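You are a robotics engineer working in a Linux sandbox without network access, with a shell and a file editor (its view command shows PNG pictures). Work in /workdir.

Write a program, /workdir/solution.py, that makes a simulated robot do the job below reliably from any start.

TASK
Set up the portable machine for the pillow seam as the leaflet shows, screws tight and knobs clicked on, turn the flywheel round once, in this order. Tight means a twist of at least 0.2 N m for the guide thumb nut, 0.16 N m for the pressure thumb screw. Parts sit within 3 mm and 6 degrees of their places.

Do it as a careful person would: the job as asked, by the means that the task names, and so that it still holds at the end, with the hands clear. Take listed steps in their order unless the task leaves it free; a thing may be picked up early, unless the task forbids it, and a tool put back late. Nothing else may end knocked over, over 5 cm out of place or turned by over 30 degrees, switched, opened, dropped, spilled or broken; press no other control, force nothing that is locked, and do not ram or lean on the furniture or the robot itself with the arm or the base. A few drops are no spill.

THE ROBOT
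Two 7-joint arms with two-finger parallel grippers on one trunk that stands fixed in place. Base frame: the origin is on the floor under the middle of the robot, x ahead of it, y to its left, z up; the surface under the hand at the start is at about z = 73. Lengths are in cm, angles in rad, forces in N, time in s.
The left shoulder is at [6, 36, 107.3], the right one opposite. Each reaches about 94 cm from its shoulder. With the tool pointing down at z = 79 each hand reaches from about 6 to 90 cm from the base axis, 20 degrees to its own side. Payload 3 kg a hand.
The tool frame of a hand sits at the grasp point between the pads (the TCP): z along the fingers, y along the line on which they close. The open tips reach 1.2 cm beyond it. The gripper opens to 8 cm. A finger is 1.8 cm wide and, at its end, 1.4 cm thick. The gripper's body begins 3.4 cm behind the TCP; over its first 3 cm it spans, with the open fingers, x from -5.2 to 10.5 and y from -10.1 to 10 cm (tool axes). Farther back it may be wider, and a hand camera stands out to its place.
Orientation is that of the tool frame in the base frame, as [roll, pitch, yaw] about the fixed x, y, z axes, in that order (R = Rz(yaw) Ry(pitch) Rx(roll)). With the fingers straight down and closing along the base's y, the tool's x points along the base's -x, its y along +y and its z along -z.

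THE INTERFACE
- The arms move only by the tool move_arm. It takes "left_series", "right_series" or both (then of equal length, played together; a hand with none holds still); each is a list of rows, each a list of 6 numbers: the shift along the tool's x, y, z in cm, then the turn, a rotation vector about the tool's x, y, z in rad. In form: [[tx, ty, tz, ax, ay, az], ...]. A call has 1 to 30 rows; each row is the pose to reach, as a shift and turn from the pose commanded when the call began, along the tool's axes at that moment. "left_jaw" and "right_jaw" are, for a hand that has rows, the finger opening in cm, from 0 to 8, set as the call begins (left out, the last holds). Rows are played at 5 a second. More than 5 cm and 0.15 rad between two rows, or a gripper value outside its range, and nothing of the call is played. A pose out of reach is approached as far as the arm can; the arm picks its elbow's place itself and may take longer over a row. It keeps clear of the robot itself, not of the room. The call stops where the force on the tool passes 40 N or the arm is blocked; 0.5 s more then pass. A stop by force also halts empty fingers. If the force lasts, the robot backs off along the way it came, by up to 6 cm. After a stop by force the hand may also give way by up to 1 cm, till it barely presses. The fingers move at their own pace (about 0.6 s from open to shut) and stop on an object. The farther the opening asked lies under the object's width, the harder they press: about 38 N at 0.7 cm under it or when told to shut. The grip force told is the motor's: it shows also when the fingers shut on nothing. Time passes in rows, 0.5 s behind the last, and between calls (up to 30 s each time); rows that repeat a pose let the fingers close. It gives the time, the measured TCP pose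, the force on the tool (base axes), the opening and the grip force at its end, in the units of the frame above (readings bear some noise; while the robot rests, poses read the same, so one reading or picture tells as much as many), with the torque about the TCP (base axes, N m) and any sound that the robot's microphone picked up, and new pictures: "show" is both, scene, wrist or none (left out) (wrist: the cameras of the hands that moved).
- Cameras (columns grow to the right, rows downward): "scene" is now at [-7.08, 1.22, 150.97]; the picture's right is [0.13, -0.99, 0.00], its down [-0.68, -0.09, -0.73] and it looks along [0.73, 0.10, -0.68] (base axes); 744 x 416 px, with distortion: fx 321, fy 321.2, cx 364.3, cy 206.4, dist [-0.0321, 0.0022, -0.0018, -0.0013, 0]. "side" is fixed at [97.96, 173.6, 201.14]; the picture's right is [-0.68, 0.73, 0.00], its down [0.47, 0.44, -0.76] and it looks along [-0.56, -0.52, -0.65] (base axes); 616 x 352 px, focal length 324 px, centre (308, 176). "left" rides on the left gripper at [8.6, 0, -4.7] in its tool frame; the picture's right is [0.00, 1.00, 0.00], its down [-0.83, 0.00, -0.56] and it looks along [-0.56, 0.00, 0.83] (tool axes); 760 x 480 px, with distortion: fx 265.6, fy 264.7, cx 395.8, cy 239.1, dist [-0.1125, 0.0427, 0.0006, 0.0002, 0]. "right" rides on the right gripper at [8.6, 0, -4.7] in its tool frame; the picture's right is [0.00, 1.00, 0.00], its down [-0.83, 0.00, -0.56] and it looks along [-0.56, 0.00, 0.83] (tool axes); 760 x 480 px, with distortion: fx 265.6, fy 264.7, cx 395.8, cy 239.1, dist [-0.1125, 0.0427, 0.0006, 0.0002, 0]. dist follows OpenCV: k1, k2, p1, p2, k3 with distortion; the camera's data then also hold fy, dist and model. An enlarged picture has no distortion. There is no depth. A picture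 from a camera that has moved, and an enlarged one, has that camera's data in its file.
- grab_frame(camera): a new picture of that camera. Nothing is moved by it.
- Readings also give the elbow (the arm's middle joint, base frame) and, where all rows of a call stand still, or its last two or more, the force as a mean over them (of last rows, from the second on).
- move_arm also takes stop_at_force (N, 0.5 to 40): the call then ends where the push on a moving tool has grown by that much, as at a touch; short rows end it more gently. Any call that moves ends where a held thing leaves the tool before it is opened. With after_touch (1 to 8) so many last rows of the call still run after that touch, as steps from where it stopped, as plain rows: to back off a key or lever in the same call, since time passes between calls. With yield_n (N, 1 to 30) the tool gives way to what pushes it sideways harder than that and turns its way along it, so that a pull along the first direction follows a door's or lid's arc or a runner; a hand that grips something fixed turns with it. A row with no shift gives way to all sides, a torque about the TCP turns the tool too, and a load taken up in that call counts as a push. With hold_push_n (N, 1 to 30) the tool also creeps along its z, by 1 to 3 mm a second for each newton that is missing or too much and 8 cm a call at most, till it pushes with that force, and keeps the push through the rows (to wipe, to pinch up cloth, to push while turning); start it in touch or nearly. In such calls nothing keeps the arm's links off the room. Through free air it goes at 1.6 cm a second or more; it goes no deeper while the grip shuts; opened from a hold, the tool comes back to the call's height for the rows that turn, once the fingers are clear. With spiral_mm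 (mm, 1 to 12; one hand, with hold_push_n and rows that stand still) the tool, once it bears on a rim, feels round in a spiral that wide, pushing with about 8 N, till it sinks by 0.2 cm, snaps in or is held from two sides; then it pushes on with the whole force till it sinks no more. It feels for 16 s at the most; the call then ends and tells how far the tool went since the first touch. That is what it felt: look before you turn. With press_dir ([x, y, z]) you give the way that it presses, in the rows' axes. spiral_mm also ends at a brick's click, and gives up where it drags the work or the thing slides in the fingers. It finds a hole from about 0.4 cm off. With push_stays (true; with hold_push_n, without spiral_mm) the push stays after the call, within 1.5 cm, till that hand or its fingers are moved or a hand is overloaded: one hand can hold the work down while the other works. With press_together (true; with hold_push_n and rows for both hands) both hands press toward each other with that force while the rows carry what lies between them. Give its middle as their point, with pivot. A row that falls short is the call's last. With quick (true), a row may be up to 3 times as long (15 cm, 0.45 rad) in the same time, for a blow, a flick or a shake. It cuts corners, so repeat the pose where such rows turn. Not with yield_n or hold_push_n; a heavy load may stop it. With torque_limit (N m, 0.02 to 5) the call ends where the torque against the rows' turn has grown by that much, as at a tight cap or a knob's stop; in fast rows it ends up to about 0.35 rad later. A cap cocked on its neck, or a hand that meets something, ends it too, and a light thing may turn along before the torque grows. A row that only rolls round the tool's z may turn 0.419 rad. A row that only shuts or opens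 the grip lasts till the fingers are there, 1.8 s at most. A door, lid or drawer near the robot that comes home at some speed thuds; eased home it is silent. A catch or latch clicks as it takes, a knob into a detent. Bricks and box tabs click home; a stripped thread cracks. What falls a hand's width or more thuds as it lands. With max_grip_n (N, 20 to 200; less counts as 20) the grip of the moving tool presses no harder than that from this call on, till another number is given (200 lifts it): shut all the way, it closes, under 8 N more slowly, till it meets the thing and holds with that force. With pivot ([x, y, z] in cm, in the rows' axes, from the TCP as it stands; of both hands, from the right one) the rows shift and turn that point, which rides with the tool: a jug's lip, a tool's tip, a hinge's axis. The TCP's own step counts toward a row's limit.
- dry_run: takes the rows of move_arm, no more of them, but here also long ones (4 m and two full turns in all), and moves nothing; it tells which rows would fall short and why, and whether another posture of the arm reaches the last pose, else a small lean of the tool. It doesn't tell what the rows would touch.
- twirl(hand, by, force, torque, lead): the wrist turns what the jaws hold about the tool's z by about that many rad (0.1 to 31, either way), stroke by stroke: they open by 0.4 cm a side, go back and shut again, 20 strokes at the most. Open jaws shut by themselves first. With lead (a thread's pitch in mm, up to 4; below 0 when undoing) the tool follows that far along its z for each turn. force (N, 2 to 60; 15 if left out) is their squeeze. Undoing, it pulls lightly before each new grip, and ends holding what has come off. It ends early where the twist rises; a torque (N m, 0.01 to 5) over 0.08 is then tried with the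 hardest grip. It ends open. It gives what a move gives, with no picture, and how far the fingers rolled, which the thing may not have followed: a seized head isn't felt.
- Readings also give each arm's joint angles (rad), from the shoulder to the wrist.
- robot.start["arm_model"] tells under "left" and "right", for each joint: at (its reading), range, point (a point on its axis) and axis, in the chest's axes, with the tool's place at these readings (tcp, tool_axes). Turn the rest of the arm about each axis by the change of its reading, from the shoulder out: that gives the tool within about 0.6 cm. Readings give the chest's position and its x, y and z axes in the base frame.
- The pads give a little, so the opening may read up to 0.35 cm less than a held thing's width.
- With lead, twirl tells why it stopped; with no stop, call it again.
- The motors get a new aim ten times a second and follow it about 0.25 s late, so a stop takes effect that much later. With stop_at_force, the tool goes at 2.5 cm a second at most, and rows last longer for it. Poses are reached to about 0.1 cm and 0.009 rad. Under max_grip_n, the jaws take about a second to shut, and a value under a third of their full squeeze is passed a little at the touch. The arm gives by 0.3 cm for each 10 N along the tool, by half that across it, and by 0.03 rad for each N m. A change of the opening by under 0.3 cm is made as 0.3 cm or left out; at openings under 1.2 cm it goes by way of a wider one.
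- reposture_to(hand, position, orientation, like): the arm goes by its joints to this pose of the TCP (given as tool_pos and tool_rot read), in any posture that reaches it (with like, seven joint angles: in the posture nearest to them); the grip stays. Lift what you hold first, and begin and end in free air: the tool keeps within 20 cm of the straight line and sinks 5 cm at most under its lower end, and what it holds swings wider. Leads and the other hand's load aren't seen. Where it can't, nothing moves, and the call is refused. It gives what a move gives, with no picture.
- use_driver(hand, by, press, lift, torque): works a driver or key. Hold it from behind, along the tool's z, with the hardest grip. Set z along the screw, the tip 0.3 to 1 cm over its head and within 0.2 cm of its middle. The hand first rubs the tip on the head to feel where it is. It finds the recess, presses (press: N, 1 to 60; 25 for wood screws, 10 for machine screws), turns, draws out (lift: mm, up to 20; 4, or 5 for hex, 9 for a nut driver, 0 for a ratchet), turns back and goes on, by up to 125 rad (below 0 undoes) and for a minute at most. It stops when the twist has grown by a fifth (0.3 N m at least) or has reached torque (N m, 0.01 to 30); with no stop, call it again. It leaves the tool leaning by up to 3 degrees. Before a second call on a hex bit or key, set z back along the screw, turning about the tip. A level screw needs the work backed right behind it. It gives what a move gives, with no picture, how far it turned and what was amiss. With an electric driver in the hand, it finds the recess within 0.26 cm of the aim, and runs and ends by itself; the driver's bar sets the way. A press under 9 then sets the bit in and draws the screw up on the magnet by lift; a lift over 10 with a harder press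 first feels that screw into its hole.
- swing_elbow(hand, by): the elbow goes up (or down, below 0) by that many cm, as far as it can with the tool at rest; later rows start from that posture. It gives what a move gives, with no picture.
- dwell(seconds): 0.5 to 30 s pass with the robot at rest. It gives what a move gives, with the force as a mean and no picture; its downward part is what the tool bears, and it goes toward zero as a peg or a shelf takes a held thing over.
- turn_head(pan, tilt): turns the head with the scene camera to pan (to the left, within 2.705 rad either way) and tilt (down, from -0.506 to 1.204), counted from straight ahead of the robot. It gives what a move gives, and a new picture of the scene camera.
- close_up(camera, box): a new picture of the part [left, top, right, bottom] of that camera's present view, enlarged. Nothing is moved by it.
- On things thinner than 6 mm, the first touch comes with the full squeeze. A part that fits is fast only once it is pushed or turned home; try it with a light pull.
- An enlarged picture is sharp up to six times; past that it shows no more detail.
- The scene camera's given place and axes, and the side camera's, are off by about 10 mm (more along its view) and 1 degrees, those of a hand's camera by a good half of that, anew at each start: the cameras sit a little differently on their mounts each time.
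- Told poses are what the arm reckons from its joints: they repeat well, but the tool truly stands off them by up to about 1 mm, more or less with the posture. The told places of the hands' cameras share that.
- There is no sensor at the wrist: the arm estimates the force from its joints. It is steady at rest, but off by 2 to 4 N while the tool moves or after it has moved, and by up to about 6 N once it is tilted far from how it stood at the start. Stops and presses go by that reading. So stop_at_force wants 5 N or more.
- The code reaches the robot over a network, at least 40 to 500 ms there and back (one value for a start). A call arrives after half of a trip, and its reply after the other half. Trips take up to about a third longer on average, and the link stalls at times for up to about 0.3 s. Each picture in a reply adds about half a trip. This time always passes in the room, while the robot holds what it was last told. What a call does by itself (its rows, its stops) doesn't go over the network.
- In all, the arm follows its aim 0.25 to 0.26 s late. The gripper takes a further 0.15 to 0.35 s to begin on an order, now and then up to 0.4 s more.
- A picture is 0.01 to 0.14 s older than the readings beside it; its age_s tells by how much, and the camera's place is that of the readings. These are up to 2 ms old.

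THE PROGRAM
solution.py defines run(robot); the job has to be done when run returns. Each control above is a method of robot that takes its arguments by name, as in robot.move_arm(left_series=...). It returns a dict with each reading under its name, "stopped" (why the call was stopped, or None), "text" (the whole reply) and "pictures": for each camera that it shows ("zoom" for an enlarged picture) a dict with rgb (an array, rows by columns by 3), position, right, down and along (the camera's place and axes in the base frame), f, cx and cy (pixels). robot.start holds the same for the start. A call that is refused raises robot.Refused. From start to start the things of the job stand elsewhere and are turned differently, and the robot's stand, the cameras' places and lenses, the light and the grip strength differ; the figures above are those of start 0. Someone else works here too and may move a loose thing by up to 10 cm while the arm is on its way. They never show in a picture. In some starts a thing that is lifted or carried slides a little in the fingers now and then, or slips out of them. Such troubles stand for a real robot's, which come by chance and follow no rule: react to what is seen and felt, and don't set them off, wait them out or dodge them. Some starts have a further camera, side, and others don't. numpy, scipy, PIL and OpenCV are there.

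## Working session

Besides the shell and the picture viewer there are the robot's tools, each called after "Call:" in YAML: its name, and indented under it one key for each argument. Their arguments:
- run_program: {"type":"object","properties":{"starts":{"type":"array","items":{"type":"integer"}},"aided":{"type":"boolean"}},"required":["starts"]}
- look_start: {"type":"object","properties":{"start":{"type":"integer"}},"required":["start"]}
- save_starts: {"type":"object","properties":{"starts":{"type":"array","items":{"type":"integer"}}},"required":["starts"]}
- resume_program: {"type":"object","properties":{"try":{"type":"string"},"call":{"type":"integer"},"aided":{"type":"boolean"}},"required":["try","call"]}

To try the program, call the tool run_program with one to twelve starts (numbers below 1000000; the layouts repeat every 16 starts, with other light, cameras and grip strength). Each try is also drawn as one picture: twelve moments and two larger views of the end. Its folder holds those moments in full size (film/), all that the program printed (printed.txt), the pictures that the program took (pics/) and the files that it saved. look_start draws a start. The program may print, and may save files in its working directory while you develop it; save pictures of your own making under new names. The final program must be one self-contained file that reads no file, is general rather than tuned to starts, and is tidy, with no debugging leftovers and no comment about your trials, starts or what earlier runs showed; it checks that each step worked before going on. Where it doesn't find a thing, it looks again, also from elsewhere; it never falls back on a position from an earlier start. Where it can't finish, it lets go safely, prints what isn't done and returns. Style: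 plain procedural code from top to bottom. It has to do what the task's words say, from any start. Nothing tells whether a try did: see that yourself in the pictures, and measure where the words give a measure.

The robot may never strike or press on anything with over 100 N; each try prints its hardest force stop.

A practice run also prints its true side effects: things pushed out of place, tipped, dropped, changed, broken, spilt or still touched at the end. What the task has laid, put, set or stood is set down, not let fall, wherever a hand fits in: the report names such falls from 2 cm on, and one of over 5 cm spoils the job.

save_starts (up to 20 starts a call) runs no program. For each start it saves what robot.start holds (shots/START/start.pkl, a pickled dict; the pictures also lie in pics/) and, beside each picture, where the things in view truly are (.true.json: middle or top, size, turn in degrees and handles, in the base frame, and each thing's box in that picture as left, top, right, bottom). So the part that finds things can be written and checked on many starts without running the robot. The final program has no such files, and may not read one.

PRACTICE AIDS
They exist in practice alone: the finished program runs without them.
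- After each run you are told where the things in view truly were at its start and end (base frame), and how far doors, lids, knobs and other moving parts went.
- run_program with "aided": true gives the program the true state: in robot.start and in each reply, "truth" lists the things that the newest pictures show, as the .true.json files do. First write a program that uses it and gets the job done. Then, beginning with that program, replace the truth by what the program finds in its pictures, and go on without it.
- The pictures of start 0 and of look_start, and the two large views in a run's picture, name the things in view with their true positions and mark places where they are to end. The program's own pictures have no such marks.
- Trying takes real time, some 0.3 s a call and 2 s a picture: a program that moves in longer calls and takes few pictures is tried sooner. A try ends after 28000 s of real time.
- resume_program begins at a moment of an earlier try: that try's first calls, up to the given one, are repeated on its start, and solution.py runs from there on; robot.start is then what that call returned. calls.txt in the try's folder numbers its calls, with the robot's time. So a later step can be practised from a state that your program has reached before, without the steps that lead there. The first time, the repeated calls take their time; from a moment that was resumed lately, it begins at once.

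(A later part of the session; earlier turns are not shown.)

```bash
cd /workdir && cat src/42_plan.py
```

```text
# ---------------------------------------------------------------- planning

def make_grip(width, at, facing, tilt, tip):
    """The tool's pose in the part's frame, and the part's width there."""
    lean = np.radians(tilt)
    pose = pointing_down((*at, tip + 1.2 * np.cos(lean) + 0.65 * abs(np.sin(lean))), facing, tilt)
    return shifted(pose, (0, -0.45 * np.sign(tilt) * (abs(tilt) > 40), 0)), width


def fits_hand(name, grip):
    """Whether the part stays clear of the gripper's body."""
    return clearance(carry(inverse(grip[0]), skin(name))[None], hand_shapes(grip[1])[6:])[0] > 0.4


def seating_grips(name):
    way = STEPS[name]
    return [make_grip(way.width, way.at, way.facing, tilt, tip) for tip in way.tips for tilt in way.tilts]


def carrying_grips(name):
    """Grips for moving a part about. If none of the usual ones gets at it, also odd ones, high enough for a tray's rim."""
    way = STEPS[name]
    holds = list(filter(None, [(way.width, way.at, way.facing, way.tips[-1]), way.other]))
    tilts = (0, 15, 30, -20) + (48, 56, -50, 75, -75, 99, -99) * (name == "pin")
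    flips = (0, 180) if len(equal_turns(name)) == 1 else (0,)
    for more_tilts, least_tip in (((), 0), ((22, -30, 40), 0), ((22, -30, 40), 0.68)):
        grips = [make_grip(width, at, facing + flip, tilt, max(tip, least_tip))
                 for width, at, facing, tip in holds for tilt in tilts + more_tilts for flip in flips]
        grips = [grip for grip in grips if fits_hand(name, grip)]
        if approaches(name, now.poses[name], grips):
            break
    return grips


def all_round_grips(name, narrowest=2):
    """Grips on a part's main body from every side, for one that has fallen over or is hemmed in."""
    body, grips = solids(name)[0], []
    sides = [frame(yaw=yaw) for yaw in ((90,) if body.round else (0, 90, 180, 270))]
    sides += [frame(roll=90), frame(roll=-90)] * (narrowest < 2 or not body.round)
    for past, side, along, tilt in product((0.45, 0.15), sides, (-2.7, 2.7) if body.half[1] > 4 else (0,), range(0, 360, 10)):
        pose = body.pose @ frame((0, along, 0)) @ side @ frame(pitch=tilt) @ frame((past - 1.2) * UP)
        width = round(2 * abs(side[:3, 1]) @ body.half, 2)
        if narrowest < width < 6 and not (body.round and side[2, 2] < 0.5 and tilt) and fits_hand(name, (pose, width)):
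            grips.append((pose, width))
    return grips


def height_of(pose):
    """How high over the table the lowest part of the hand is at this tool pose."""
    return carry(pose, [(0, 0, 0), (10.6, 0, -5), (-5.2, 0, -4.6), (0, 10.4, -3.4), (0, -10.4, -3.4)])[:, 2].min() - now.table


def way_out(pose, *offsets):
    """Tool poses from a place by way of the offsets and then up to the travel height; from far out, also inward."""
    path = [pose] + [shifted(pose, offset) for offset in offsets]
    climb = np.array([min(0.4 * (76 - path[-1][0, 3]), 0), 0, max(TRAVEL - height_of(path[-1]), 3)])
    return path + [shifted(path[-1], climb * (part ** 2, 0, part)) for part in (0.15, 0.35, 0.65, 1)]


def way_up(hand):
    """The way from where a hand is to the travel height: straight up, or first out from under the machine's arm."""
    ways = [way_out(tool(hand))[1:]]
    if floor_under(tool(hand)[:3, 3]) > now.table + 1:
        ways += [way_out(tool(hand), 0.7 * UP, now.poses["machine"][:3, :3] @ (0, -far, 1))[1:] for far in (6, 12)]
    return max(ways, key=lambda way: min(np.min(hand_room(np.array(way[-4:]), round(opening(hand)), obstacles())), 0.3))


def with_grip(approach, grip, offsets):
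    """Completes an approach by the pose of the part, the opening of the fingers and the offsets of its way out."""
    vars(approach).update(part=approach.tool @ inverse(grip[0]), width=grip[1], offsets=offsets,
                          opening=round(grip[1] + SLACK + min(approach.room, 1.0), 1))
    return approach


def approaches(name, pose, grips, offsets=(), hands=HANDS, turns=None):
    """The best way for each hand and grip to a part at this pose: {(hand, number of the grip): approach}.

    A way straight down that has failed twice is left out.
    """
    best = {}
    for width in {width for _, width in grips}:
        tools = [(number, pose @ frame(yaw=turn) @ grip[0]) for number, grip in enumerate(grips) if grip[1] == width
                 for turn in turns or equal_turns(name)]
        tools = [(number, at) for number, at in tools if at[2, 2] < 0 and abs(at[2, 1]) < 0.2
                 and (offsets or failures_like(at) < 2)]
        paths = np.reshape([way_out(at, *offsets) for _, at in tools], (-1, len(offsets) + 5, 4, 4))
        for way in rate_paths(paths, width + SLACK, obstacles(name), hands):
            key = way.hand, tools[way.number][0]
            way.merit -= 1.5 * key[1] / len(grips) + 4 * abs(way.tool[2, 1])
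            if key not in best or way.merit > best[key].merit:
                best[key] = with_grip(way, grips[key[1]], offsets)
    if not best and not offsets and floor_under(pose[:3, 3]) > now.table + 1:
        return approaches(name, pose, grips, (1.5 * UP, 1.5 * UP + now.poses["machine"][:3, :3] @ (0, -8, 2)), hands)
    return best


def nut_stroke(last):
    """The tool's poses as a stroke on the nut begins and ends. The last strokes are shorter, for a deeper and steeper grip."""
    yaws, tilt, tip = ((20, -15), 21, -0.3) if last else ((38, -22), 31, -0.05)
    return [seat_of("nut") @ make_grip(0, (0, 0), 90 + yaw, tilt, tip)[0] for yaw in yaws]


def reaches_strokes(hand):
    goals = np.array([*nut_stroke(False), *nut_stroke(True)])
    return solve_arm(hand, goals, postures_for(hand, goals), 1)[1].min() > 0.1


def seat_approaches(name, grips, height=0.0):
    """The ways to a part this high over its seat. The nut needs room for a first stroke, and a hand that reaches the others."""
    way = STEPS[name]
    lifted = (way.rise - way.sinks) * UP
    hands, turns = (list(filter(reaches_strokes, HANDS)), (0, 15, 30)) if name == "nut" else (HANDS, None)
    return approaches(name, shifted(seat_of(name), (way.sinks + height) * UP), grips,
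                      (lifted, lifted + now.poses["machine"][:3, :3] @ way.away), hands, turns)


def best_pair(takes, puts):
    """The merit, take and put of the best transfer that keeps to one hand and one grip."""
    pairs = [(takes[key].merit + puts[key].merit, takes[key], puts[key]) for key in takes if key in puts]
    return max(pairs, key=lambda pair: pair[0], default=None)


def free_spots(name, pose):
    """Places on the table or the trays where there is room for a part now at this pose, the handiest first."""
    places = grid((40, 85), (-45, 70), 3.0).reshape(-1, 2)
    places = places[edge_room(places) > radius_of(name) + 1.5]
    spots = np.array([(*place, floor_under(place)) for place in places])
    room = clearance(spots[:, None] + 0.3 * UP, standing(obstacles(name)), 12.0) - radius_of(name)
    here = (pose[:2, 3] + now.poses["machine"][:2, 3] + (50, 0)) / 3
    chosen = []
    for i in np.argsort(length(places - here) - 3 * np.minimum(room, 6) + 2 * np.maximum(places[:, 0] - 65, 0)):
        if room[i] > 1.5 and all(length(spots[i] - spot) > 7 for spot in chosen):
            chosen.append(spots[i])
    return chosen


def resting_poses(name, spot, leans):
    """Ways to lay a part down at a spot. A lean of None keeps it as it lies."""
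    for lean in leans + (PIN_LEAN,) * (name == "pin"):
        lying = levelled(name, now.poses[name])[0] if lean is None else frame(pitch=lean)
        lying = shifted(lying, -carry(lying, middle(name)))
        lift = -carry(lying, skin(name))[:, 2].min()
        for turn in (0,) if is_round(name) and abs(lying[2, 2]) > 0.99 else (0, 45, -45, 90, -90, 135, -135, 180):
            yield frame(spot + lift * UP, yaw_of(now.poses["machine"]) + turn) @ lying


def plan_move(name, grips, worth=lambda pose: 1.0, leans=(0,)):
    """The take and put that lay a part down at a free spot. worth rates its pose there, or gives None for a useless one."""
    grips = [grips[number] for number in sorted({number for _, number in approaches(name, now.poses[name], grips)})]
    takes, found = approaches(name, now.poses[name], grips), []
    for spot in free_spots(name, now.poses[name])[:12] if takes else ():
        for pose in resting_poses(name, spot, leans):
            merit = worth(pose)
            pair = merit and best_pair(takes, approaches(name, pose, grips, hands={hand for hand, _ in takes}))
            if pair:
                found.append((pair[0] + merit, *pair[1:]))
        if len(found) >= 4:
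            break
    if not found:
        raise NoWay(f"no hand can bring the {name} to its place")
    return max(found, key=lambda entry: entry[0])[1:]


def plan_drag(name):
    """How the shut fingertips come down on a part that no grip gets at. Its way out leads into the open."""
    pose, shapes = now.poses[name], standing(obstacles(name))
    body = carry(pose, skin(name))
    top = body[body[:, 2] > body[:, 2].max() - 0.25]
    spot = inverse(pose) @ frame(top[length(top - top.mean(0) - UP).argmin()])
    grips = [(spot @ make_grip(0, (0, 0), yaw, tilt, 0)[0], 0)
             for tilt in (0, 20, -20, 40, -40, -60) for yaw in range(0, 360, 20)]
    shifts = np.array([frame(yaw=yaw)[:3, 0] * far for yaw in range(0, 360, 20) for far in (3, 6, 10)])
    rooms = np.array([clearance(body + 0.3 * UP + part * shifts[:, None], shapes, 6.0) for part in np.linspace(0, 1, 11)])
    ends = body.mean(0) + shifts
    free = rooms.min(0) > np.minimum(rooms[0], 0.3) - 0.05
    free &= (floor_under(ends) == floor_under(body.mean(0))) & (edge_room(ends[:, :2]) > 5)
    for i in sorted(np.flatnonzero(free), key=lambda i: 0.2 * shifts[i, 0] + 0.1 * length(shifts[i]) - rooms[-1, i]):
        ways = approaches(name, pose, grips, (0.7 * UP, 0.7 * UP + shifts[i]), turns=(0,))
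        if ways:
            return max(ways.values(), key=lambda way: way.merit)
    raise NoWay(f"no hand gets at the {name}")


def plan_transfer(name):
    """The take and put that bring a part to its seat, or else to a spot for a new grip; and whether it is the seat.

    A pin that lies is first stood up on the machine's bed.
    """
    upright = now.poses[name][2, 2] > 0.7
    grips = seating_grips(name) if upright else carrying_grips(name)
    stands = [now.poses["machine"] @ frame(at) for at in STANDS]
    goals = [seat_approaches(name, grips)] if upright else [approaches(name, stand, grips) for stand in stands]

    def direct(pose):
        takes = approaches(name, pose, grips, hands={hand for puts in goals for hand, _ in puts})
        return next(filter(None, (best_pair(takes, puts) for puts in goals)), (None,))

    pair = direct(now.poses[name])[1:]
    return (*pair, upright) if pair else (*plan_move(name, carrying_grips(name), lambda pose: direct(pose)[0]), False)


def plan_put_aside():
    """How the load can be set down as it is held: at a free spot, upright if that can be; or else where it was taken."""
    load = now.load
    options = ((0,), 0), ((12,), 0), ((0,), 0.8), ((90, 180), 0), ((25, 78, 110, 155), 0)    # leans, and room for the fingertips
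    choices = [resting_poses(load.name, spot + gap * UP, leans)
               for (leans, gap), spot in product(options, free_spots(load.name, load_pose()))]
    for poses in choices + [[shifted(origin, gap * UP)] for origin in load.origins for gap in (0, 0.6)]:
        puts = [put for pose in poses
                for put in approaches(load.name, pose, [(inverse(load.held), load.width)], hands=[load.hand]).values()]
        if puts:
            return max(puts, key=lambda put: put.merit)
    raise Setback(f"there is no room to set the {load.name} down")


def meeting_spots():
    """Places in the open where the hands may meet, some at each height, with their hazards."""
    chosen = []
    for height in (13, 20, 29, 38):
        spots = np.insert(grid((46, 72), (-25, 36), 3.0).reshape(-1, 2), 2, now.table + height, 1)
        spots = spots[clearance(spots[:, None], standing(obstacles()), 12.0) > 9]
        spots = spots[np.max([length(spots - now.arms[hand].points[0]) for hand in HANDS], 0) < 80]
        for _ in range(3):
            if len(spots):
                costs = hazard(spots) + 0.1 * length(spots[:, :2] - (50, 0))
                chosen.append((spots[costs.argmin()], costs.min()))
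                spots = spots[length(spots - chosen[-1][0]) > 10]
    return chosen


def meeting_ways(name, spot, giver, given, taken):
    """Approaches of both hands to a part in the air between them, with these grips; None if they can't meet so."""
    toward = (0, -1 if giver == "left" else 1, 0)
    facing = from_twist(np.r_[0, 0, 0, Rotation.align_vectors([toward], [given[0][:3, 2] - taken[0][:3, 2]])[0].as_rotvec()])
    turns, ways = list(product((0, 25, -25), range(0, 360, 30))), []
    for hand, grip in ((giver, given), (other(giver), taken)):
        tools = [frame(spot, *turn) @ facing @ grip[0] for turn in turns]
        paths = np.array([way_out(at, *np.outer((-3, -6, -9, -12, -16), at[:3, 2])) for at in tools])
        ways.append({turns[way.number]: with_grip(way, grip, (-16 * way.tool[:3, 2],))
                     for way in rate_paths(paths, grip[1] + SLACK, obstacles(name), [hand])
                     if np.min(hand_room(paths[way.number], 8, obstacles(name))) > 2})
        turns = list(ways[-1])
        if not turns:
            return None
    return best_pair(*ways)[1:]


def plan_handover(name):
    """How one hand takes a part that has fallen over, and passes it to the other, which gets it by its top."""
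    grips, aloft, options = all_round_grips(name), frame((now.table + 50) * UP), []
    from_top = [(frame(yaw=turn) @ pose, width) for pose, width in grips for turn in equal_turns(name)[::6]
                if pose[2, 2] < -0.9 and hand_room(shifted(pose, (now.table - 0.2) * UP)[None], width, [])[0] > 0]
    for (_, number), take in approaches(name, now.poses[name], grips).items():
        giver = placed(hand_shapes(take.width), aloft @ grips[number][0])
        for pose, width in from_top:
            fingers, body = np.min(hand_room(aloft @ pose @ [frame(), frame(-2 * UP)], width, giver), 1)
            if fingers > 0.3 and body > 0.8:
                options.append((take.merit + 3 * min(fingers, 1) + body - 10 * pose[2, 2], take, grips[number], (pose, width)))
    options = product(sorted(options, key=lambda option: -option[0])[:20], meeting_spots())
    for (_, take, given, taken), (spot, _) in sorted(options, key=lambda option: option[1][1] - 4 * option[0][0]):
        ways = meeting_ways(name, spot, take.hand, given, taken)
        if ways:
            return take, *ways
    raise NoWay(f"no hand can turn the {name} over")


def carrying_paths(first, last, body):
    """Ways for a tool that holds these points from one pose to another: straight, or along the machine's front."""
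    machine, least = now.poses["machine"], to_twist(last @ inverse(first)) * (0, 0, 0, 1, 1, 1)
    for level, turn in product(range(6, TRAVEL, 3), (least, least - 2 * np.pi * unit(least))):
        low = [now.table + level - carry(pose, body)[:, 2].min() + pose[2, 3] for pose in (first, last)]
        start, end = (np.r_[pose[:2, 3], max(pose[2, 3], z)] for pose, z in zip((first, last), low))
        ways = [([start, end], [])]
        for lane in (-13, -18):
            near, far = (np.r_[carry(machine, (carry(inverse(machine), at)[0], lane, 0))[:2], max(low)] for at in (start, end))
            ways += product(([start, far], [start, near, far]), ([end], [np.r_[far[:2], end[2]], end]))
        for turning, rest in ways:
            corners = np.array([first[:3, 3], *turning, *rest, last[:3, 3]])
            legs = length(np.diff(corners, axis=0))
            turns = np.r_[0, legs[1:len(turning)] + 0.1, np.zeros(len(rest) + 1)]
            marks = np.cumsum(np.ceil(np.r_[0, np.maximum(legs / 2.5, length(turn) / 0.12 * turns / turns.sum())]))
            steps = np.transpose([np.interp(np.arange(marks[-1] + 1), marks, values)
                                  for values in (*corners.T, np.cumsum([0, *turns]) / turns.sum())])
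            path = np.array([from_twist(part * turn) @ first for part in steps[:, 3]])
            path[:, :3, 3] = steps[:, :3]
            yield path


def hazard(points):
    """How bad a fall from each point would be: from high up, over or behind the machine, or by the table's edge."""
    (x, y, z), edge = carry(inverse(now.poses["machine"]), points).T, edge_room(points[:, :2])
    return z + 30 * (abs(x) < 25) * (y > -10) + 5 * np.maximum(6 + z / 2 - edge, 0) + 70 * (edge < 2)


def safe_route(way_in):
    """Tool poses that carry the load to where a way in begins, at the least hazard. None if the arm can't follow."""
    load, shapes = now.load, obstacles()
    body = carry(load.held, skin(load.name))
    for path in sorted(carrying_paths(tool(load.hand), way_in[0], body), key=lambda path: hazard(path[:, :3, 3]).sum()):
        room = np.min([clearance(carry_all(path, body), shapes), *hand_room(path, load.width, shapes)], 0)
        sweep = carry_all(path, np.array([(0, 10, 0), (0, -10, 0)]))[..., :2]
        needs = [np.clip(room[end] - 0.1, 0, 0.6) + 0.15 * length(sweep - sweep[end]).max(1) for end in (0, -1)]
        if np.all(room > np.min(needs, 0).clip(0, 1.8)):
            postures, margin = follow(load.hand, [*path, *way_in], joints(load.hand))
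            room = forearm_room(load.hand, postures, shapes)
            if margin > 0.15 and room.min() > 0.3 and room[1:len(path)].min() > min(room[0] - 0.1, 1):
                return path
    return None


def rehearse(machine):
    """Plans the job with the machine at this pose. Returns its merit and the parts that it would shut in."""
    real, now.poses = now.poses, {**now.poses, "machine": machine}
    merit, shut_in = 0 if plan_flywheel([8]) else -30 if plan_flywheel([6]) else -999, []
    for name in filter(real.__contains__, STEPS) if merit > -100 else ():
        try:
            take, put, seated = plan_transfer(name)
            merit += min(take.merit - 5, 0) + (min(put.merit - 4, 0) if seated else -2)
        except Setback:
            if approaches(name, real[name], carrying_grips(name)) or not seat_approaches(name, seating_grips(name)):
                merit -= 100
            else:
                shut_in.append(name)
        now.poses[name] = seat_of(name)
    now.poses = real
    return merit - sum(6 if approaches(name, real[name], carrying_grips(name)) else 100 for name in shut_in), shut_in


def plan_flywheel(backs=(8, 4.5)):
    """The approach to the flywheel, from as far back along its axis as there is room.

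    Its first is the tool's pose on the machine as a stroke begins.
    """
    hub = frame(WHEEL, pitch=-90)
    rolls = [[hub @ frame(yaw=first - part * STROKE) for part in (1, 0.5, 0)] for first in range(0, 360, 20)]
    for back in backs:
        out = back * now.poses["machine"][:3, 0]
        paths = np.array([[*tools[:2], *way_out(tools[2], out)] for tools in now.poses["machine"] @ rolls])
        way = max(rate_paths(paths, 8, obstacles()), key=lambda way: way.merit, default=None)
        if way:
            vars(way).update(first=rolls[way.number][2], out=out)
            return way
    return None


def machine_places():
    """Places for the machine, its front toward the robot; the handiest first."""
    poses = np.array([frame((x, y, now.table), yaw) for x in range(56, 77, 2) for y in range(-16, 30)
                      for yaw in (-90, -80, -70, -100, -110)])
    foot = carry_all(poses, skin_of(SHAPES["machine"][2], 1.5))
    free = (clearance(foot, obstacles("machine")) > 1.2) & (edge_room(foot[..., :2]).min(1) > 3)
    poses = np.array([now.poses["machine"], *poses[free]])
    over = carry_all(inverse(poses), np.array([pose[:3, 3] + 12 * UP for name, pose in now.poses.items() if name in STEPS]))
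    gaps = np.min([distance_to(shape, over) for shape in solids("machine")], 0)
    stretch = length(carry_all(poses, np.array([(*WELL, 0)]))[:, 0, :2] - now.arms["left"].points[0, :2])
    cost = (0.4 * abs(stretch - 62) + 0.1 * abs(poses[:, 1, 3]) + 0.1 * abs(np.array([*map(yaw_of, poses)]) + 90)
            + 0.05 * np.sum(np.maximum(14 - gaps, 0) ** 2, 1))
    cost[0] -= 3
    tried = []
    for pose in poses[np.argsort(cost)]:
        if not any(is_near(pose, earlier, 3) for earlier in tried):
            tried.append(pose)
            yield pose


def plan_machine_move(last, highest):
    """How to take the machine by its arm, and its poses on the way to last, lifted as little as may be."""
    first, shapes = now.poses["machine"], obstacles("machine")
    hull = np.vstack([skin_of(shape, 1.2) for shape in solids("machine")[:6]])
    grips = [make_grip(HANDLE.width, HANDLE.at, flip, tilt, HANDLE.tips[0]) for tilt in HANDLE.tilts for flip in (0, 180)]
    takes = sorted(approaches("machine", first, grips).values(), key=lambda take: -take.merit)
    least, shift = yaw_of(inverse(first) @ last), last[:3, 3] - first[:3, 3]
    turns = (least, least - np.copysign(360, least))[:1 + int(abs(least) > 120)]
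    for lift, turn, bend in product(np.arange(2, highest, 1.2), turns, [(0, 0, 0), (-4, 0, 0), (0, -4, 0), (0, 4, 0)]):
        path = np.array([frame(first[:3, 3] + part * shift + np.sin(np.pi * part) * np.array(bend) + lift * UP,
                               yaw_of(first) + part * turn) for part in np.linspace(0, 1, 25)])
        for take in takes if clearance(carry_all(path, hull), shapes).min() > 1.5 else ():
            tools = np.array([first, *path, last, shifted(last, 12 * UP)]) @ inverse(first) @ take.tool
            if follow(take.hand, tools, take.posture)[1] > 0.2:
                return take, path
    return None


def choose_machine_place():
    """A place for the machine, and the parts that have to be fetched from behind it beforehand."""
    rated = []
    for count, place in zip(range(40), machine_places()):
        if np.allclose(place, now.poses["machine"]) or plan_machine_move(place, 4.5 + count):
            rated.append((*rehearse(place), place))
            log("place", place[:2, 3], "%.0f %.1f" % (yaw_of(place), rated[-1][0]), rated[-1][1])  # DEBUG
        if sum(merit > -100 for merit, _, _ in rated) >= 5:
            break
    if not rated:
        raise Setback("there is no room to turn the machine")
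    _, shut_in, place = max(rated, key=lambda entry: entry[0])
    return place, shut_in


def plan_fetch(name, machine):
    """The take and put that bring a part to where it can be reached once the machine stands at this pose."""
    hull = placed(solids("machine"), machine)

    def worth(pose):
        real, now.poses = now.poses, {**now.poses, "machine": machine, name: pose}
        free = clearance(carry(pose, skin(name))[None], hull, 6.0)[0] > 5
        merits = [take.merit for take in approaches(name, pose, carrying_grips(name)).values()] if free else []
        now.poses = real
        return max(merits, default=None)

    return plan_move(name, carrying_grips(name), worth)
```

```bash
cd /workdir && sed -n 1,300p src/60_work.py
```

```text
# ---------------------------------------------------------------- handling

def refit_machine(views, spot, *parts):
    """Corrects the machine's pose by what the views show round a spot: of it, of its knobs and of these parts on it."""
    machine, firm = now.poses["machine"], ["machine", *parts, *(name for name in now.fitted if "knob" in name)]
    shapes = [shape for name in firm for shape in placed(SHAPES[name], inverse(machine) @ now.poses[name])]
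    fits = [fit(shapes, machine, views, (0.5, 0.5, 0.05, 0.03, 0.03, 0.7), machine @ frame(spot), reaches, known_shapes(*firm), 9)
            for reaches in ((0.2, 0.12, 0.06), (0.5, 0.25, 0.12, 0.06))]
    pose, share = max(fits, key=lambda entry: entry[1])
    log("machine %.2f" % share, to_twist(inverse(machine @ frame(spot)) @ pose @ frame(spot)) * DEG, err("machine", pose, spot))  # DEBUG
    keep(views[-1:], "machine", pose)  # DEBUG
    if share < 0.3:
        raise Setback("the machine is not where it was", "machine")
    place_machine(pose)


def around(pose, radius):
    return pose[:3, 3] + radius * np.array(list(product((-1, 1), (-1, 1), (-0.3, 0.5))))


def refit_part(name, expected, views):
    """Corrects the pose of a part that the hand is coming down on, unless it is hidden by now."""
    if len(views) > 1 and in_sight(views[-1], carry(now.poses[name], skin(name)), known_shapes(name)).mean() < 0.25:
        return
    kept, new = fit_part(name, now.poses[name], views, FLAT), fit_resting(name, now.poses[name], views)
    pose = new[0] if new[1] > kept[1] + 0.08 else kept[0]
    sure = agreement(name, pose, views[-1:])
    log("seen %.2f" % sure, pose[:3, 3] - now.poses[name][:3, 3], err(name, pose)); keep(views[-1:], name, pose)  # DEBUG
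    if sure < 0.4 or length(pose[:3, 3] - expected[:3, 3]) > 1:
        raise Setback(f"the {name} is not where it was")
    now.poses[name] = kept_on_floor(name, pose)


def come_down_on(name, approach):
    """Brings the fingers to a thing, looking at it on the way."""
    hand, grip, views = approach.hand, inverse(approach.part) @ approach.tool, []
    offsets = approach.offsets or (4 * UP,)
    now.poses[name], now.aim = approach.part, approach.tool
    travel(hand, approach.top, approach.posture)
    go(hand, shifted(approach.tool, offsets[-1] + 7 * UP), jaw=approach.opening)
    for route in (offsets[::-1], [0.5 * UP], None):
        if name == "machine":
            views.append(look(hand))
            refit_machine(views, (*HANDLE.at, 20))
        else:
            views.append(look_at(hand, carry(now.poses[name], skin(name))))
            refit_part(name, approach.part, views)
        if route:
            now.way_back[hand] = [shifted(now.poses[name] @ grip, offset) for offset in offsets]
            go(hand, *[shifted(now.poses[name] @ grip, offset) for offset in route], stop_at_force=12)
    settle(hand, shifted(now.poses[name] @ grip, 0.5 * UP))
    if not move(hand, shifted(tool(hand), -0.5 * UP), step=0.1, stop_at_force=8):
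        go(hand, shifted(tool(hand), 0.05 * UP))
    now.handled.add(name)


def close_on(name, approach):
    come_down_on(name, approach)
    now.load = grip_part(name, now.poses[name], approach)
    now.load.origins = [now.poses.pop(name)]


def grip_part(name, pose, approach):
    """Shuts the fingers on the thing at this pose, and returns it as a load."""
    set_jaw(approach.hand, 0, {"machine": HARDEST, "felt": 20}.get(name, 40))
    held = inverse(tool(approach.hand)) @ pose
    held[1, 3] -= (held @ inverse(approach.part) @ approach.tool)[1, 3]
    load = SimpleNamespace(name=name, hand=approach.hand, held=held, taken=held, width=approach.width,
                           opening=approach.opening, origins=[], stays=False, troubles=0)
    log("gripped", opening(load.hand), approach.width)  # DEBUG
    if not holds(load):
        set_jaw(load.hand, max(load.opening, opening(load.hand) + 2))
        raise Setback(f"the fingers missed the {name}")
    return load


def holds(load):
    return abs(opening(load.hand) + 0.1 - load.width) < 0.35


def check_grip():
    if not holds(now.load):
        raise Setback(f"the {now.load.name} is not in the fingers")


def load_pose():
    return tool(now.load.hand) @ now.load.held


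def refit_load(view):
    """Looks how the part now sits in the fingers. Returns how sure that is.

    One view tells little about depth, so only a clear slide counts, and none upward.
    """
    check_grip()
    load, view = now.load, SimpleNamespace(**{**vars(view), "load": []})
    axes, others = frame(view.tool[:3, 3], yaw_of(view.tool @ frame(yaw=90))), known_shapes(load.name)
    ceiling = carry(view.tool @ load.taken, middle(load.name))[2] + 0.15

    overhang = carry(load_pose(), skin(load.name))[:, 2].max() - view.tool[2, 3]

    def attempt(sunk, doubt, *reaches):
        return fit(SHAPES[load.name], shifted(load_pose(), -sunk * UP), [view], (0.005, *doubt, 0.003, 0.003), axes,
                   (*reaches, 0.15, 0.08), others)

    firm = attempt(0, (0.02, 0.1, 2), 0.3)
    if carry(firm[0], middle(load.name))[2] > ceiling:
        firm = attempt(0, (0.02, 0.005, 1), 0.3)
    slid = max((attempt(sunk, (0.5, 0.5, 10), 0.8, 0.5, 0.3) for sunk in np.arange(0, np.clip(overhang, 0.1, 3), 0.7)),
               key=lambda entry: entry[1])
    clear = slid[1] > max(firm[1] + 0.1, 0.55) and carry(slid[0], middle(load.name))[2] < ceiling
    pose, sure = slid if clear else firm
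    log("in hand %.2f %.2f" % (firm[1], slid[1]), to_twist(inverse(view.tool) @ pose @ inverse(load.held))[::2] * DEG[::2], err(load.name, pose)); keep([view], load.name, pose)  # DEBUG
    load.held = inverse(view.tool) @ pose
    return sure


def let_go(wider=None):
    load = now.load
    now.poses[load.name] = load_pose()
    set_jaw(load.hand, wider or load.opening)
    now.load = None


def lower(pose, axis=UP):
    """Lowers the load gently along an axis toward a pose, till it bears on something. Returns how far above the pose it is."""
    hand = now.load.hand
    depth = load_pose()[2, 3] - pose[2, 3] + 0.15
    move(hand, shifted(tool(hand), -depth * axis), step=0.18, stop_at_force=7)
    log("lowered", load_pose()[:3, 3] - pose[:3, 3], now.readings[hand + "_ft_force"], err(now.load.name, load_pose()))  # DEBUG
    return load_pose()[2, 3] - pose[2, 3]


def carry_to(approach, height):
    """Carries the load to this height over the approach's way in, keeping it low if the arm's posture allows."""
    withdraw(approach.hand)
    offsets, now.aim = (0 * UP, *approach.offsets), approach.tool
    way_in = [shifted(approach.tool, offset) for offset in (offsets[-1] + height * UP, *offsets[::-1])]
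    route = safe_route(way_in)
    log("route", None if route is None else (route[[0, -1], 2, 3] - now.table, len(route)))  # DEBUG
    if route is None:
        travel(approach.hand, approach.top, approach.posture)
    else:
        go(approach.hand, *route, step=2.6)
    go(approach.hand, way_in[0], step=3)
    log("posture", joints(approach.hand), follow(approach.hand, way_in[:1] * 3, approach.posture)[0][-1])  # DEBUG


def set_down(approach):
    hand, name = approach.hand, now.load.name
    carry_to(approach, 3)
    refit_load(look_at(hand, carry(load_pose(), skin(name))))
    last = approach.part @ inverse(now.load.held)
    now.way_back[hand] = [shifted(last, offset) for offset in approach.offsets or (4 * UP,)]
    go(hand, *[shifted(last, offset) for offset in (*approach.offsets[::-1], 0.7 * UP)], stop_at_force=12)
    lower(approach.part)
    let_go(approach.opening)
    now.poses[name] = approach.part


def pick_up(name, approach):
    close_on(name, approach)
    withdraw(approach.hand)
    refit_load(look_at(approach.hand, carry(load_pose(), skin(name))))


def move_machine():
    """Turns the machine so that its front faces the robot, unless it stands well as it is."""
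    last, shut_in = choose_machine_place()
    if np.allclose(last, now.poses["machine"]):
        return
    for name in shut_in:
        now.subject = name
        take, put = plan_fetch(name, last)
        pick_up(name, take)
        set_down(put)
    now.subject = "machine"
    take, path = plan_machine_move(last, TRAVEL) or (None, None)
    if not take:
        raise Setback("there is no room to turn the machine")
    log("machine to", last[:3, 3], yaw_of(last), path[0, 2, 3] - now.table)  # DEBUG
    close_on("machine", take)
    del now.way_back[take.hand]
    tools = path @ inverse(now.load.held)
    go(take.hand, shifted(tool(take.hand), (tools[0, 2, 3] - take.tool[2, 3]) * UP), step=0.5)
    check_grip()
    go(take.hand, *shifted(tools, tool(take.hand)[:3, 3] - tools[0, :3, 3]), step=1.5, turn_rad=0.09)
    check_grip()
    move(take.hand, shifted(tool(take.hand), (last[2, 3] - path[0, 2, 3]) * UP), step=0.3)
    let_go(8)
    level = now.poses["machine"] = frame((*now.poses["machine"][:2, 3], now.table), yaw_of(now.poses["machine"]))
    views = []
    for _ in range(2):
        go(take.hand, shifted(tool(take.hand), 7.5 * UP))
        views.append(look(take.hand))
    now.poses["machine"], share = fit(SHAPES["machine"], level, views, (1, 1, 0.05, 0.01, 0.01, 3), None, (1.0, 0.5, 0.25))
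    log("machine set %.2f" % share, err("machine"))  # DEBUG
    if share < 0.3:
        raise Setback("the machine is not where it was set")


def refit_pin(views):
    """The pose of the spool pin, which may lean a little, going also by what is on it."""
    foot, stack = seat_of("pin"), [name for name in ("pin", *ON_PIN) if name in now.fitted]
    shapes = [shape for name in stack for shape in placed(SHAPES[name], inverse(foot) @ seat_of(name))]
    starts = [foot] + [foot @ frame(yaw=yaw, pitch=3.5) @ frame(yaw=-yaw) for yaw in range(0, 360, 60)]
    fits = [fit(shapes, start, views, (0.1, 0.1, 0.1, 2, 2, 0.01), None, (0.4, 0.2, 0.12, 0.06), known_shapes(*stack))
            for start in starts]
    pose, sure = max(fits, key=lambda entry: entry[1])
    log("pin %.2f" % sure, to_twist(inverse(foot) @ pose) * DEG, err("pin", pose)); keep(views[-1:], "pin", pose)  # DEBUG
    if sure < 0.2:
        raise Setback("the pin does not stand in its place")
    return pose


def line_up(target, views):
    """Looks at the load and its seat, which is target in the machine's frame.

    Returns the load's pose just over the seat, and the axis along which it then goes down.
    """
    name, hand, way = now.load.name, now.load.hand, STEPS[now.load.name]
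    views.append(look_at(hand, np.vstack([carry(load_pose(), skin(name)), around(seat_of(name), 3.2)])))
    views[-1].sure = refit_load(views[-1])
    unseen = len(views) > 1 and max(view.sure for view in views[-3:]) < 0.5 - 0.1 * len(now.failed)
    if unseen or length(to_twist(now.load.held @ now.load.grip)[3:]) > 0.3:
        raise Setback(f"the {name} has turned in the fingers")
    refit_machine(views, way.seat)
    pose, axis = now.poses["machine"] @ target, UP
    if name in ON_PIN:
        pin = refit_pin(views)
        pose[:3, 3], axis = carry(pin, np.subtract(way.seat, STEPS["pin"].seat)), pin[:3, 2]
    return shifted(pose, way.rise * axis), axis


def aim_for(pose):
    """The tool's pose that puts the load at this one. A round part's small lean is left as it is."""
    load = now.load
    exact = pose @ inverse(load.held)
    if is_round(load.name) and length(to_twist(inverse(exact) @ load.planned)[3:]) < 0.1:
        return shifted(load.planned, pose[:3, 3] - (load.planned @ load.held)[:3, 3])
    return exact


def hover(pose):
    """Brings the load exactly to a pose."""
    hand = now.load.hand
    go(hand, aim_for(pose), stop_at_force=10)
    settle(hand, shifted(tool(hand), pose[:3, 3] - load_pose()[:3, 3]))


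def press(force, **options):
    """Presses the load straight down and eases off again."""
    hand = now.load.hand
    move(hand, *[tool(hand)] * 8, hold_push_n=force, press_dir=(-UP @ tool(hand)[:3, :3]).tolist(), **options)
    log("pressed", force, load_pose()[:3, 3] - seat_of(now.load.name)[:3, 3], now.readings[hand + "_ft_force"], (now.readings["stopped"] or "")[29:55], [l[-22:] for l in now.readings["text"].splitlines() if not l.startswith(("left", "right", "chest", "head", "time", "truth", "stop"))], on_machine(now.load.name))  # DEBUG
    ease(hand)


def send_home(axis):
    """Lowers the load onto its seat, feeling for it if need be. Returns whether it got there.

    A push fit is then pressed till it clicks, and a threaded part lightly onto the start of its thread.
    """
    way = STEPS[now.load.name]
    end = shifted(seat_of(now.load.name), way.sinks * UP)
    gap = lower(end, axis)
    if gap > way.short and way.feel:
        press(8, spiral_mm=3.5)
        gap = lower(end, axis)
    if gap > max(way.short, 0.22):
        return False
    if way.push or way.runs:
        press(way.push or 6)
    return not way.push or now.load.name in now.clicked


def side_view(pose):
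    """The tool's pose turned about the load, so that the camera sees the seat from the side; if there is room for it."""
    load, shapes = now.load, obstacles()
    pivot = frame((pose @ load.held)[:3, 3])
    for yaw in (65, -65, 40, -40):
        path = np.array([pivot @ frame(yaw=part * yaw) @ inverse(pivot) @ pose for part in np.linspace(0, 1, 7)])
        postures, margin = follow(load.hand, path, joints(load.hand))
        if margin > 0.2 and min(np.min(hand_room(path, load.opening, shapes)), *forearm_room(load.hand, postures, shapes)) > 1.5:
            return [path[-1]]
    return []


def seat(approach):
    """Carries the load to its seat, lines it up by sight and sends it home."""
    name, hand, way = now.load.name, approach.hand, STEPS[now.load.name]
    target = inverse(now.poses["machine"]) @ shifted(approach.part, -way.sinks * UP)
    now.load.planned, now.load.grip = approach.tool, inverse(approach.part) @ approach.tool
    axes, level = now.poses["machine"][:3, :3], unit(approach.tool[:3, :3].T * (1, 1, 0))
    aside = axes @ way.away - way.peek * level[2]
    now.clicked.discard(name)
    carry_to(approach, way.overview)
    over = shifted(now.poses["machine"] @ target, way.rise * UP)
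    for trial in TRIALS:
        high, views = shifted(aim_for(over), aside + way.overview * UP), []
```

```bash
cd /workdir && sed -n 300,600p src/60_work.py; cat src/90_run.py
```

```text
        high, views = shifted(aim_for(over), aside + way.overview * UP), []
        for station in [*(() if any(way.away) else side_view(high)), high, None]:
            go(hand, *([shifted(aim_for(over), aside + UP)] if station is None else [high, station]), step=3)
            over, axis = line_up(target, views)
        now.way_back[hand] = [shifted(aim_for(over), axes[:, :count] @ way.away[:count]) for count in range(4)]
        go(hand, *now.way_back[hand][::-1], stop_at_force=10)
        over, axis = line_up(target, views)
        hover(shifted(over, trial @ level[:2]))
        now.load.stays = send_home(axis) or not move(hand, aim_for(over), step=0.5, stop_at_force=14)
        if now.load.stays:
            return
        withdraw(hand)
    raise Setback(f"the {name} does not go home")


def release_twist(hand, width):
    """Opens the fingers with the arm at rest. Returns the clockwise twist, in N m, that they had held."""
    held = now.readings[hand + "_ft_torque"][2]
    set_jaw(hand, width, HARDEST)
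    return held - now.readings[hand + "_ft_torque"][2]


def refit_at_nut(hand):
    """Looks past the open fingers where the machine is by now, as the strokes on the nut make it creep."""
    now.poses["nut"] = shifted(seat_of("nut"), -STEPS["nut"].runs * min(now.run_down / NUT_THREAD, 1) * UP)
    view = look_at(hand, around(seat_of("nut"), 3.2))
    view.load = []
    refit_machine([view], STEPS["nut"].seat, "nut", "plate")


def tighten_nut(hand):
    """Runs the nut down in strokes with a leaning hand, as the machine's arm leaves no room for an upright one.

    It counts as tight once four strokes at the end of the thread have met enough twist. If the fingers slip short of
    the twist first asked for, a smaller margin will do.
    """
    axis, proofs = frame(tool(hand)[:3, 3]), 0
    move(hand, axis @ frame(yaw=-20) @ inverse(axis) @ tool(hand), torque_limit=0.5)
    set_jaw(hand, 3.3)
    for count in range(90):
        beyond = max(now.run_down - NUT_THREAD, 0)
        if beyond or count % 5 == 0:
            refit_at_nut(hand)
        first, last = nut_stroke(beyond > 0)
        go(hand, first, turn_rad=0.145)
        set_jaw(hand, 0, HARDEST)
        check_grip()
        force = now.readings[hand + "_gripper_force"]  # DEBUG
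        move(hand, last, turn_rad=0.06 if beyond else 0.13, torque_limit=max(0.5 - beyond / 4000, TIGHT["nut"] + 0.1))
        stopped = "torque" in (now.readings["stopped"] or "")
        twist = release_twist(hand, 3.3)
        log("stroke %.2f" % twist, now.readings[hand + "_ft_force"], on_machine("nut"), force, TRUTH and TRUTH["machine"]["centre"], TRUTH and TRUTH["machine"]["yaw"], not stopped)  # DEBUG
        now.run_down += round(yaw_of(first @ inverse(last)))
        proofs += beyond > 0 and (stopped or twist > TIGHT["nut"] + 0.04)
        if proofs == 4:
            return
    raise Setback("the nut does not come tight")


def tighten_screw(hand):
    """Twirls the screw down. If the fingers slip short of the twist first asked for, a smaller margin will do."""
    for margin in (0.09, 0.09, 0.09, 0.07, 0.05, 0.04, 0.03):
        reply = call("twirl", hand=hand, by=31, lead=1, torque=TIGHT["screw"] + margin, force=20)
        log([l for l in reply["text"].splitlines() if not l.startswith(("left", "right", "chest", "head", "time", "truth"))], reply[hand + "_ft_torque"], on_machine("screw"))  # DEBUG
        if "torque" in (reply["stopped"] or ""):
            return
        if "nothing" in (reply["stopped"] or ""):
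            break
    raise Setback("the screw does not come tight")


def fasten():
    """Tightens the load on its seat if it has a thread, lets go of it and looks whether it sits well."""
    name, hand, way = now.load.name, now.load.hand, STEPS[now.load.name]
    if name == "nut":
        tighten_nut(hand)
    if name == "screw":
        tighten_screw(hand)
    if name == "bobbin":    # the fingertips are in the well, where they have no room to open wide
        set_jaw(hand, way.width + 0.25)
        go(hand, shifted(tool(hand), 0.4 * UP))
    let_go()
    way_back = now.way_back.pop(hand)
    go(hand, shifted(tool(hand), (way.rise - way.sinks + 0.3) * UP), step=1)
    views = [look_at(hand, carry(seat_of(name), skin(name)))]
    go(hand, *way_back[1:], shifted(way_back[-1], way.overview * UP), step=2)
    views.append(look_at(hand, np.vstack([carry(seat_of(name), skin(name)), around(seat_of(name), 3.2)])))
    refit_machine(views[1:], way.seat)
    home = shifted(seat_of(name), -way.runs * UP)
    pose, sure = fit(SHAPES[name], home, views, (0.12, 0.12, 0.4, 5, 5, 5), None, (0.4, 0.2, 0.1, 0.08), known_shapes(name))
    log("SEATED", name, "%.2f" % sure, to_twist(inverse(home) @ pose) * DEG, "true", on_machine(name)); keep(views, name, pose)  # DEBUG
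    if sure < 0.2 or not is_seated(name, pose):
        raise Setback(f"the {name} does not sit in its place")
    if way.push and name not in now.clicked:
        raise Setback(f"the {name} has not clicked")


def wheel_mark(view):
    """The angle of the pale mark on the flywheel's face, from the top toward the front."""
    angles = np.arange(0, 360, 2)
    spokes = np.c_[0 * angles, -np.sin(np.radians(angles)), np.cos(np.radians(angles))]
    points = np.add(WHEEL, (1.15, 0, 0)) + spokes * np.reshape([1.4, 1.7, 2.0, 2.3], (-1, 1, 1))
    red = np.median(sample(view.image, project(view, carry(now.poses["machine"], points)))[..., 0], 0)
    peak = np.mean([np.roll(red, n) for n in range(-2, 3)], 0) - np.maximum(np.roll(red, 8), np.roll(red, -8))
    return angles[peak.argmax()]


def turn_flywheel():
    """Takes the flywheel by its rim and turns its top toward the front in strokes, till its mark has come round.

    The hand gives way as it turns, so that it does not drag the machine about.
    """
    approach = plan_flywheel()
    if not approach:
        raise Setback("no hand reaches the flywheel")
    hand, now.aim, views, rolled = approach.hand, approach.tool, [], STROKE
    park(hand)
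    travel(hand, approach.top, approach.posture)
    for part in (1, 0.5, 0):
        go(hand, shifted(now.poses["machine"] @ approach.first, part * approach.out), jaw=8, stop_at_force=12)
        now.way_back[hand] = [shifted(now.poses["machine"] @ approach.first, approach.out)]
        views.append(look_at(hand, around(now.poses["machine"] @ approach.first, 5)))
        refit_machine(views, WHEEL)
    first = now.poses["machine"] @ approach.first
    now.mark = wheel_mark(views[-1]) if now.mark is None else now.mark
    for _ in range(8):
        mark = wheel_mark(look_at(hand, around(tool(hand), 4)))
        gained = (mark - now.mark + 120) % 360 - 120
        log("wheel", mark, now.turned + gained, now.readings[hand + "_ft_force"], now.readings[hand + "_ft_torque"])  # DEBUG
        if not -25 < gained < rolled + 35:
            raise Setback("the mark on the flywheel can't be followed")
        now.turned, now.mark = now.turned + gained, mark
        if now.turned >= 363:
            return rise(hand)
        set_jaw(hand, 0, 25)
        if abs(opening(hand) - 6.15) > 0.4:
            set_jaw(hand, 8)
            raise Setback("the fingers missed the flywheel")
        rolled = min(STROKE, 372 - now.turned)
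        move(hand, tool(hand) @ frame(yaw=-rolled), turn_rad=0.1, torque_limit=0.9, yield_n=4)
        log("turned", opening(hand), now.readings[hand + "_ft_force"], tool(hand)[:3, 3] - first[:3, 3], err("machine", None, WHEEL))  # DEBUG
        set_jaw(hand, 8)
        go(hand, shifted(first, np.clip(tool(hand)[:3, 3] - first[:3, 3], -0.5, 0.5)))
    raise Setback("the flywheel does not turn round")


def hand_over(give, receive):
    """Passes the load to the other hand in the air."""
    name, grip, views = now.load.name, inverse(receive.part) @ receive.tool, []
    carry_to(give, 0)
    swing_to(receive.hand, receive.top, receive.posture)
    now.way_back = {way.hand: [shifted(way.tool, way.offsets[0])] for way in (give, receive)}
    go(give.hand, give.part @ inverse(now.load.held), step=2)
    go(receive.hand, *way_out(now.way_back[receive.hand][0])[:0:-1])
    pose, giver = load_pose(), placed(hand_shapes(give.width), tool(give.hand))
    for back in (16, 6, 2.5):
        go(receive.hand, pose @ grip @ frame(-back * UP), jaw=receive.opening, step=2.5)
        views.append(look_at(receive.hand, carry(pose, skin(name))))
        pose, sure = fit(SHAPES[name], pose, views, (0.25, 0.25, 0.25, 2, 2, 2), None, (0.5, 0.25, 0.12), giver)
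        log("offered %.2f" % sure, pose[:3, 3] - load_pose()[:3, 3], err(name, pose)); keep(views[-1:], name, pose)  # DEBUG
    if sure < 0.25:
        raise Setback(f"the {name} is not where the {give.hand} hand should hold it")
    go(receive.hand, pose @ grip, step=0.3, stop_at_force=10)
    taken = grip_part(name, pose, receive)
    log("both", now.readings["left_ft_force"], now.readings["right_ft_force"])  # DEBUG
    set_jaw(give.hand, give.opening)
    now.load = taken
    withdraw(give.hand)
    withdraw(receive.hand)
    park(give.hand)


def set_upright(name):
    """Stands a part up again. A round one on its side is tipped up by one hand; others pass from hand to hand."""
    if is_round(name) and now.poses[name][2, 2] > -0.5:
        take, put = plan_move(name, all_round_grips(name), leans=(0, 12))
        log("plan up", name, descr(take), descr(put))  # DEBUG
        pick_up(name, take)
    else:
        take, give, receive = plan_handover(name)
        log("plan over", name, descr(take), descr(give), descr(receive))  # DEBUG
        pick_up(name, take)
        hand_over(give, receive)
        put = plan_put_aside()
    set_down(put)


def drag(name):
    """Draws a part into the open under the shut fingertips."""
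    approach = plan_drag(name)
    hand, approach.opening = approach.hand, 0
    come_down_on(name, approach)
    del now.way_back[hand]
    move(hand, *[tool(hand)] * 5, shifted(tool(hand), approach.offsets[1] - approach.offsets[0]), step=0.4,
         hold_push_n=7, press_dir=(-UP @ tool(hand)[:3, :3]).tolist())
    go(hand, shifted(tool(hand), UP))


def bring_into_open(name):
    """Moves a part that can't be handled where it lies. One on its side is laid with its top toward the robot."""
    try:
        take, put = plan_move(name, all_round_grips(name, 1), lambda pose: 10 - 8 * pose[0, 2], (None,))
    except NoWay:
        log("plan drag", name)  # DEBUG
        return drag(name)
    log("plan clear", name, descr(take), descr(put))  # DEBUG
    pick_up(name, take)
    set_down(put)


def take_at_seat(name):
    """Grips a part that is on its seat but not yet fast, and pushes it home if it is a push fit."""
    takes = seat_approaches(name, seating_grips(name), now.poses[name][2, 3] - seat_of(name)[2, 3])
    if not takes:
        raise Setback(f"no hand reaches the {name}")
    close_on(name, max(takes.values(), key=lambda take: take.merit))
    now.load.stays = True
    if STEPS[name].push:
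        press(STEPS[name].push + 6)
        now.clicked.add(name)


def transfer(name):
    """Fits a part, or else sets it down where it can be taken anew for that. Returns whether it is fitted."""
    take, put, direct = plan_transfer(name)
    log("plan", name, descr(take), descr(put), direct)  # DEBUG
    pick_up(name, take)
    if direct:
        seat(put)
        fasten()
    else:
        set_down(put)
    return direct


def bring_to_seat(name):
    """Does the next thing that a part needs on its way to its seat. Returns whether it is then fast there."""
    way, pose = STEPS[name], now.poses[name]
    if is_seated(name, pose):
        if way.push or way.runs:
            take_at_seat(name)
            fasten()
        return True
    try:
        if pose[2, 2] > 0.7 or name == "pin":
            return transfer(name)
        set_upright(name)
    except NoWay:
        bring_into_open(name)
    find_again(name)
    return False


def mount(name):
    if not any(bring_to_seat(name) for _ in range(7)):
        raise Setback(f"no grip on the {name} suits its place")
    now.poses[name] = shifted(seat_of(name), -STEPS[name].runs * UP)
    now.fitted.append(name)


def free_hands():
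    """Sets down whatever is held, unless it is on its seat, and takes the hands up.

    A load that can't be brought to a free spot is set down where it is.
    """
    load = now.load
    if load and holds(load) and not load.stays:
        load.troubles += 1
        if load.name == "machine":
            move(load.hand, shifted(tool(load.hand), (now.table - load_pose()[2, 3]) * UP), step=0.3)
        elif load.troubles > 2:
            lower(frame((now.table - 3) * UP))
        else:
            park(other(load.hand))
            set_down(plan_put_aside())
    if now.load:
        let_go()
    for hand in HANDS:
        rise(hand)


# ---------------------------------------------------------------- the job

def begin(robot):
    vars(now).update(robot=robot, tools={}, table=73.0, poses={}, load=None, first={}, way_back={},
                     fitted=[], handled=set(), clicked=set(), subject=None, aim=None, failed=[], run_down=0, mark=None, turned=0,
                     mount_error=dict.fromkeys(HANDS, frame()), tool_error=dict.fromkeys(HANDS, frame()),
                     wood=dict.fromkeys(HANDS, np.zeros(3)))
    note_readings(robot.start)
    now.arms = {hand: read_arm(robot.start, hand) for hand in HANDS}
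    for hand in HANDS:
        picture = robot.start["pictures"][hand]
        view = make_view(picture, hand, 8)
        now.first[hand] = SimpleNamespace(mount=inverse(tool(hand)) @ view.told, lens=view.lens,
                                          dist=np.array(picture.get("dist", [0.0] * 5)), size=np.array(view.image.shape[1::-1]))


def carry_out(task):
    """Does one step of the job. After a setback it frees the hands, looks again and tries anew. Returns whether it worked."""
    part = now.subject = task if task in STEPS else None
    lost, now.aim, now.failed = [part] if part and part not in now.poses else [], None, []
    for _ in range(10):
        try:
            free_hands()
            while lost:
                find_again(lost[0])
                del lost[0]
            now.subject = part
            {"survey": survey, "machine": move_machine, "flywheel": turn_flywheel}.get(task, lambda: mount(task))()
            return True
        except (Setback, now.robot.Refused, ValueError) as setback:    # the last: a picture held nothing to work on
            print(f"{task}: {setback.args[0]}")
            log("SETBACK", setback)  # DEBUG
            now.failed += [now.aim] * (now.aim is not None)
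            now.aim = None
            lost = [name for name in ("machine", *STEPS) if name in (*setback.args, *lost, now.subject)]
    return False


def run(robot):
    if not restore(robot): begin(robot)  # DEBUG
    # FINAL begin(robot)
    tasks = ["survey", "machine", *STEPS, "flywheel"]
    # FINAL while tasks and carry_out(tasks[0]):
    while tasks and (checkpoint(tasks[0]) or carry_out(tasks[0])):  # DEBUG
        del tasks[0]
    try:
        free_hands()
        for hand in HANDS:
            park(hand)
    except (Setback, robot.Refused, ValueError) as setback:
        print(f"The hands are not clear: {setback.args[0]}")
    print(f"Not done: {', '.join(tasks)}." if tasks else "The machine is set up and its flywheel turned round once.")
    final_look()  # DEBUG
```

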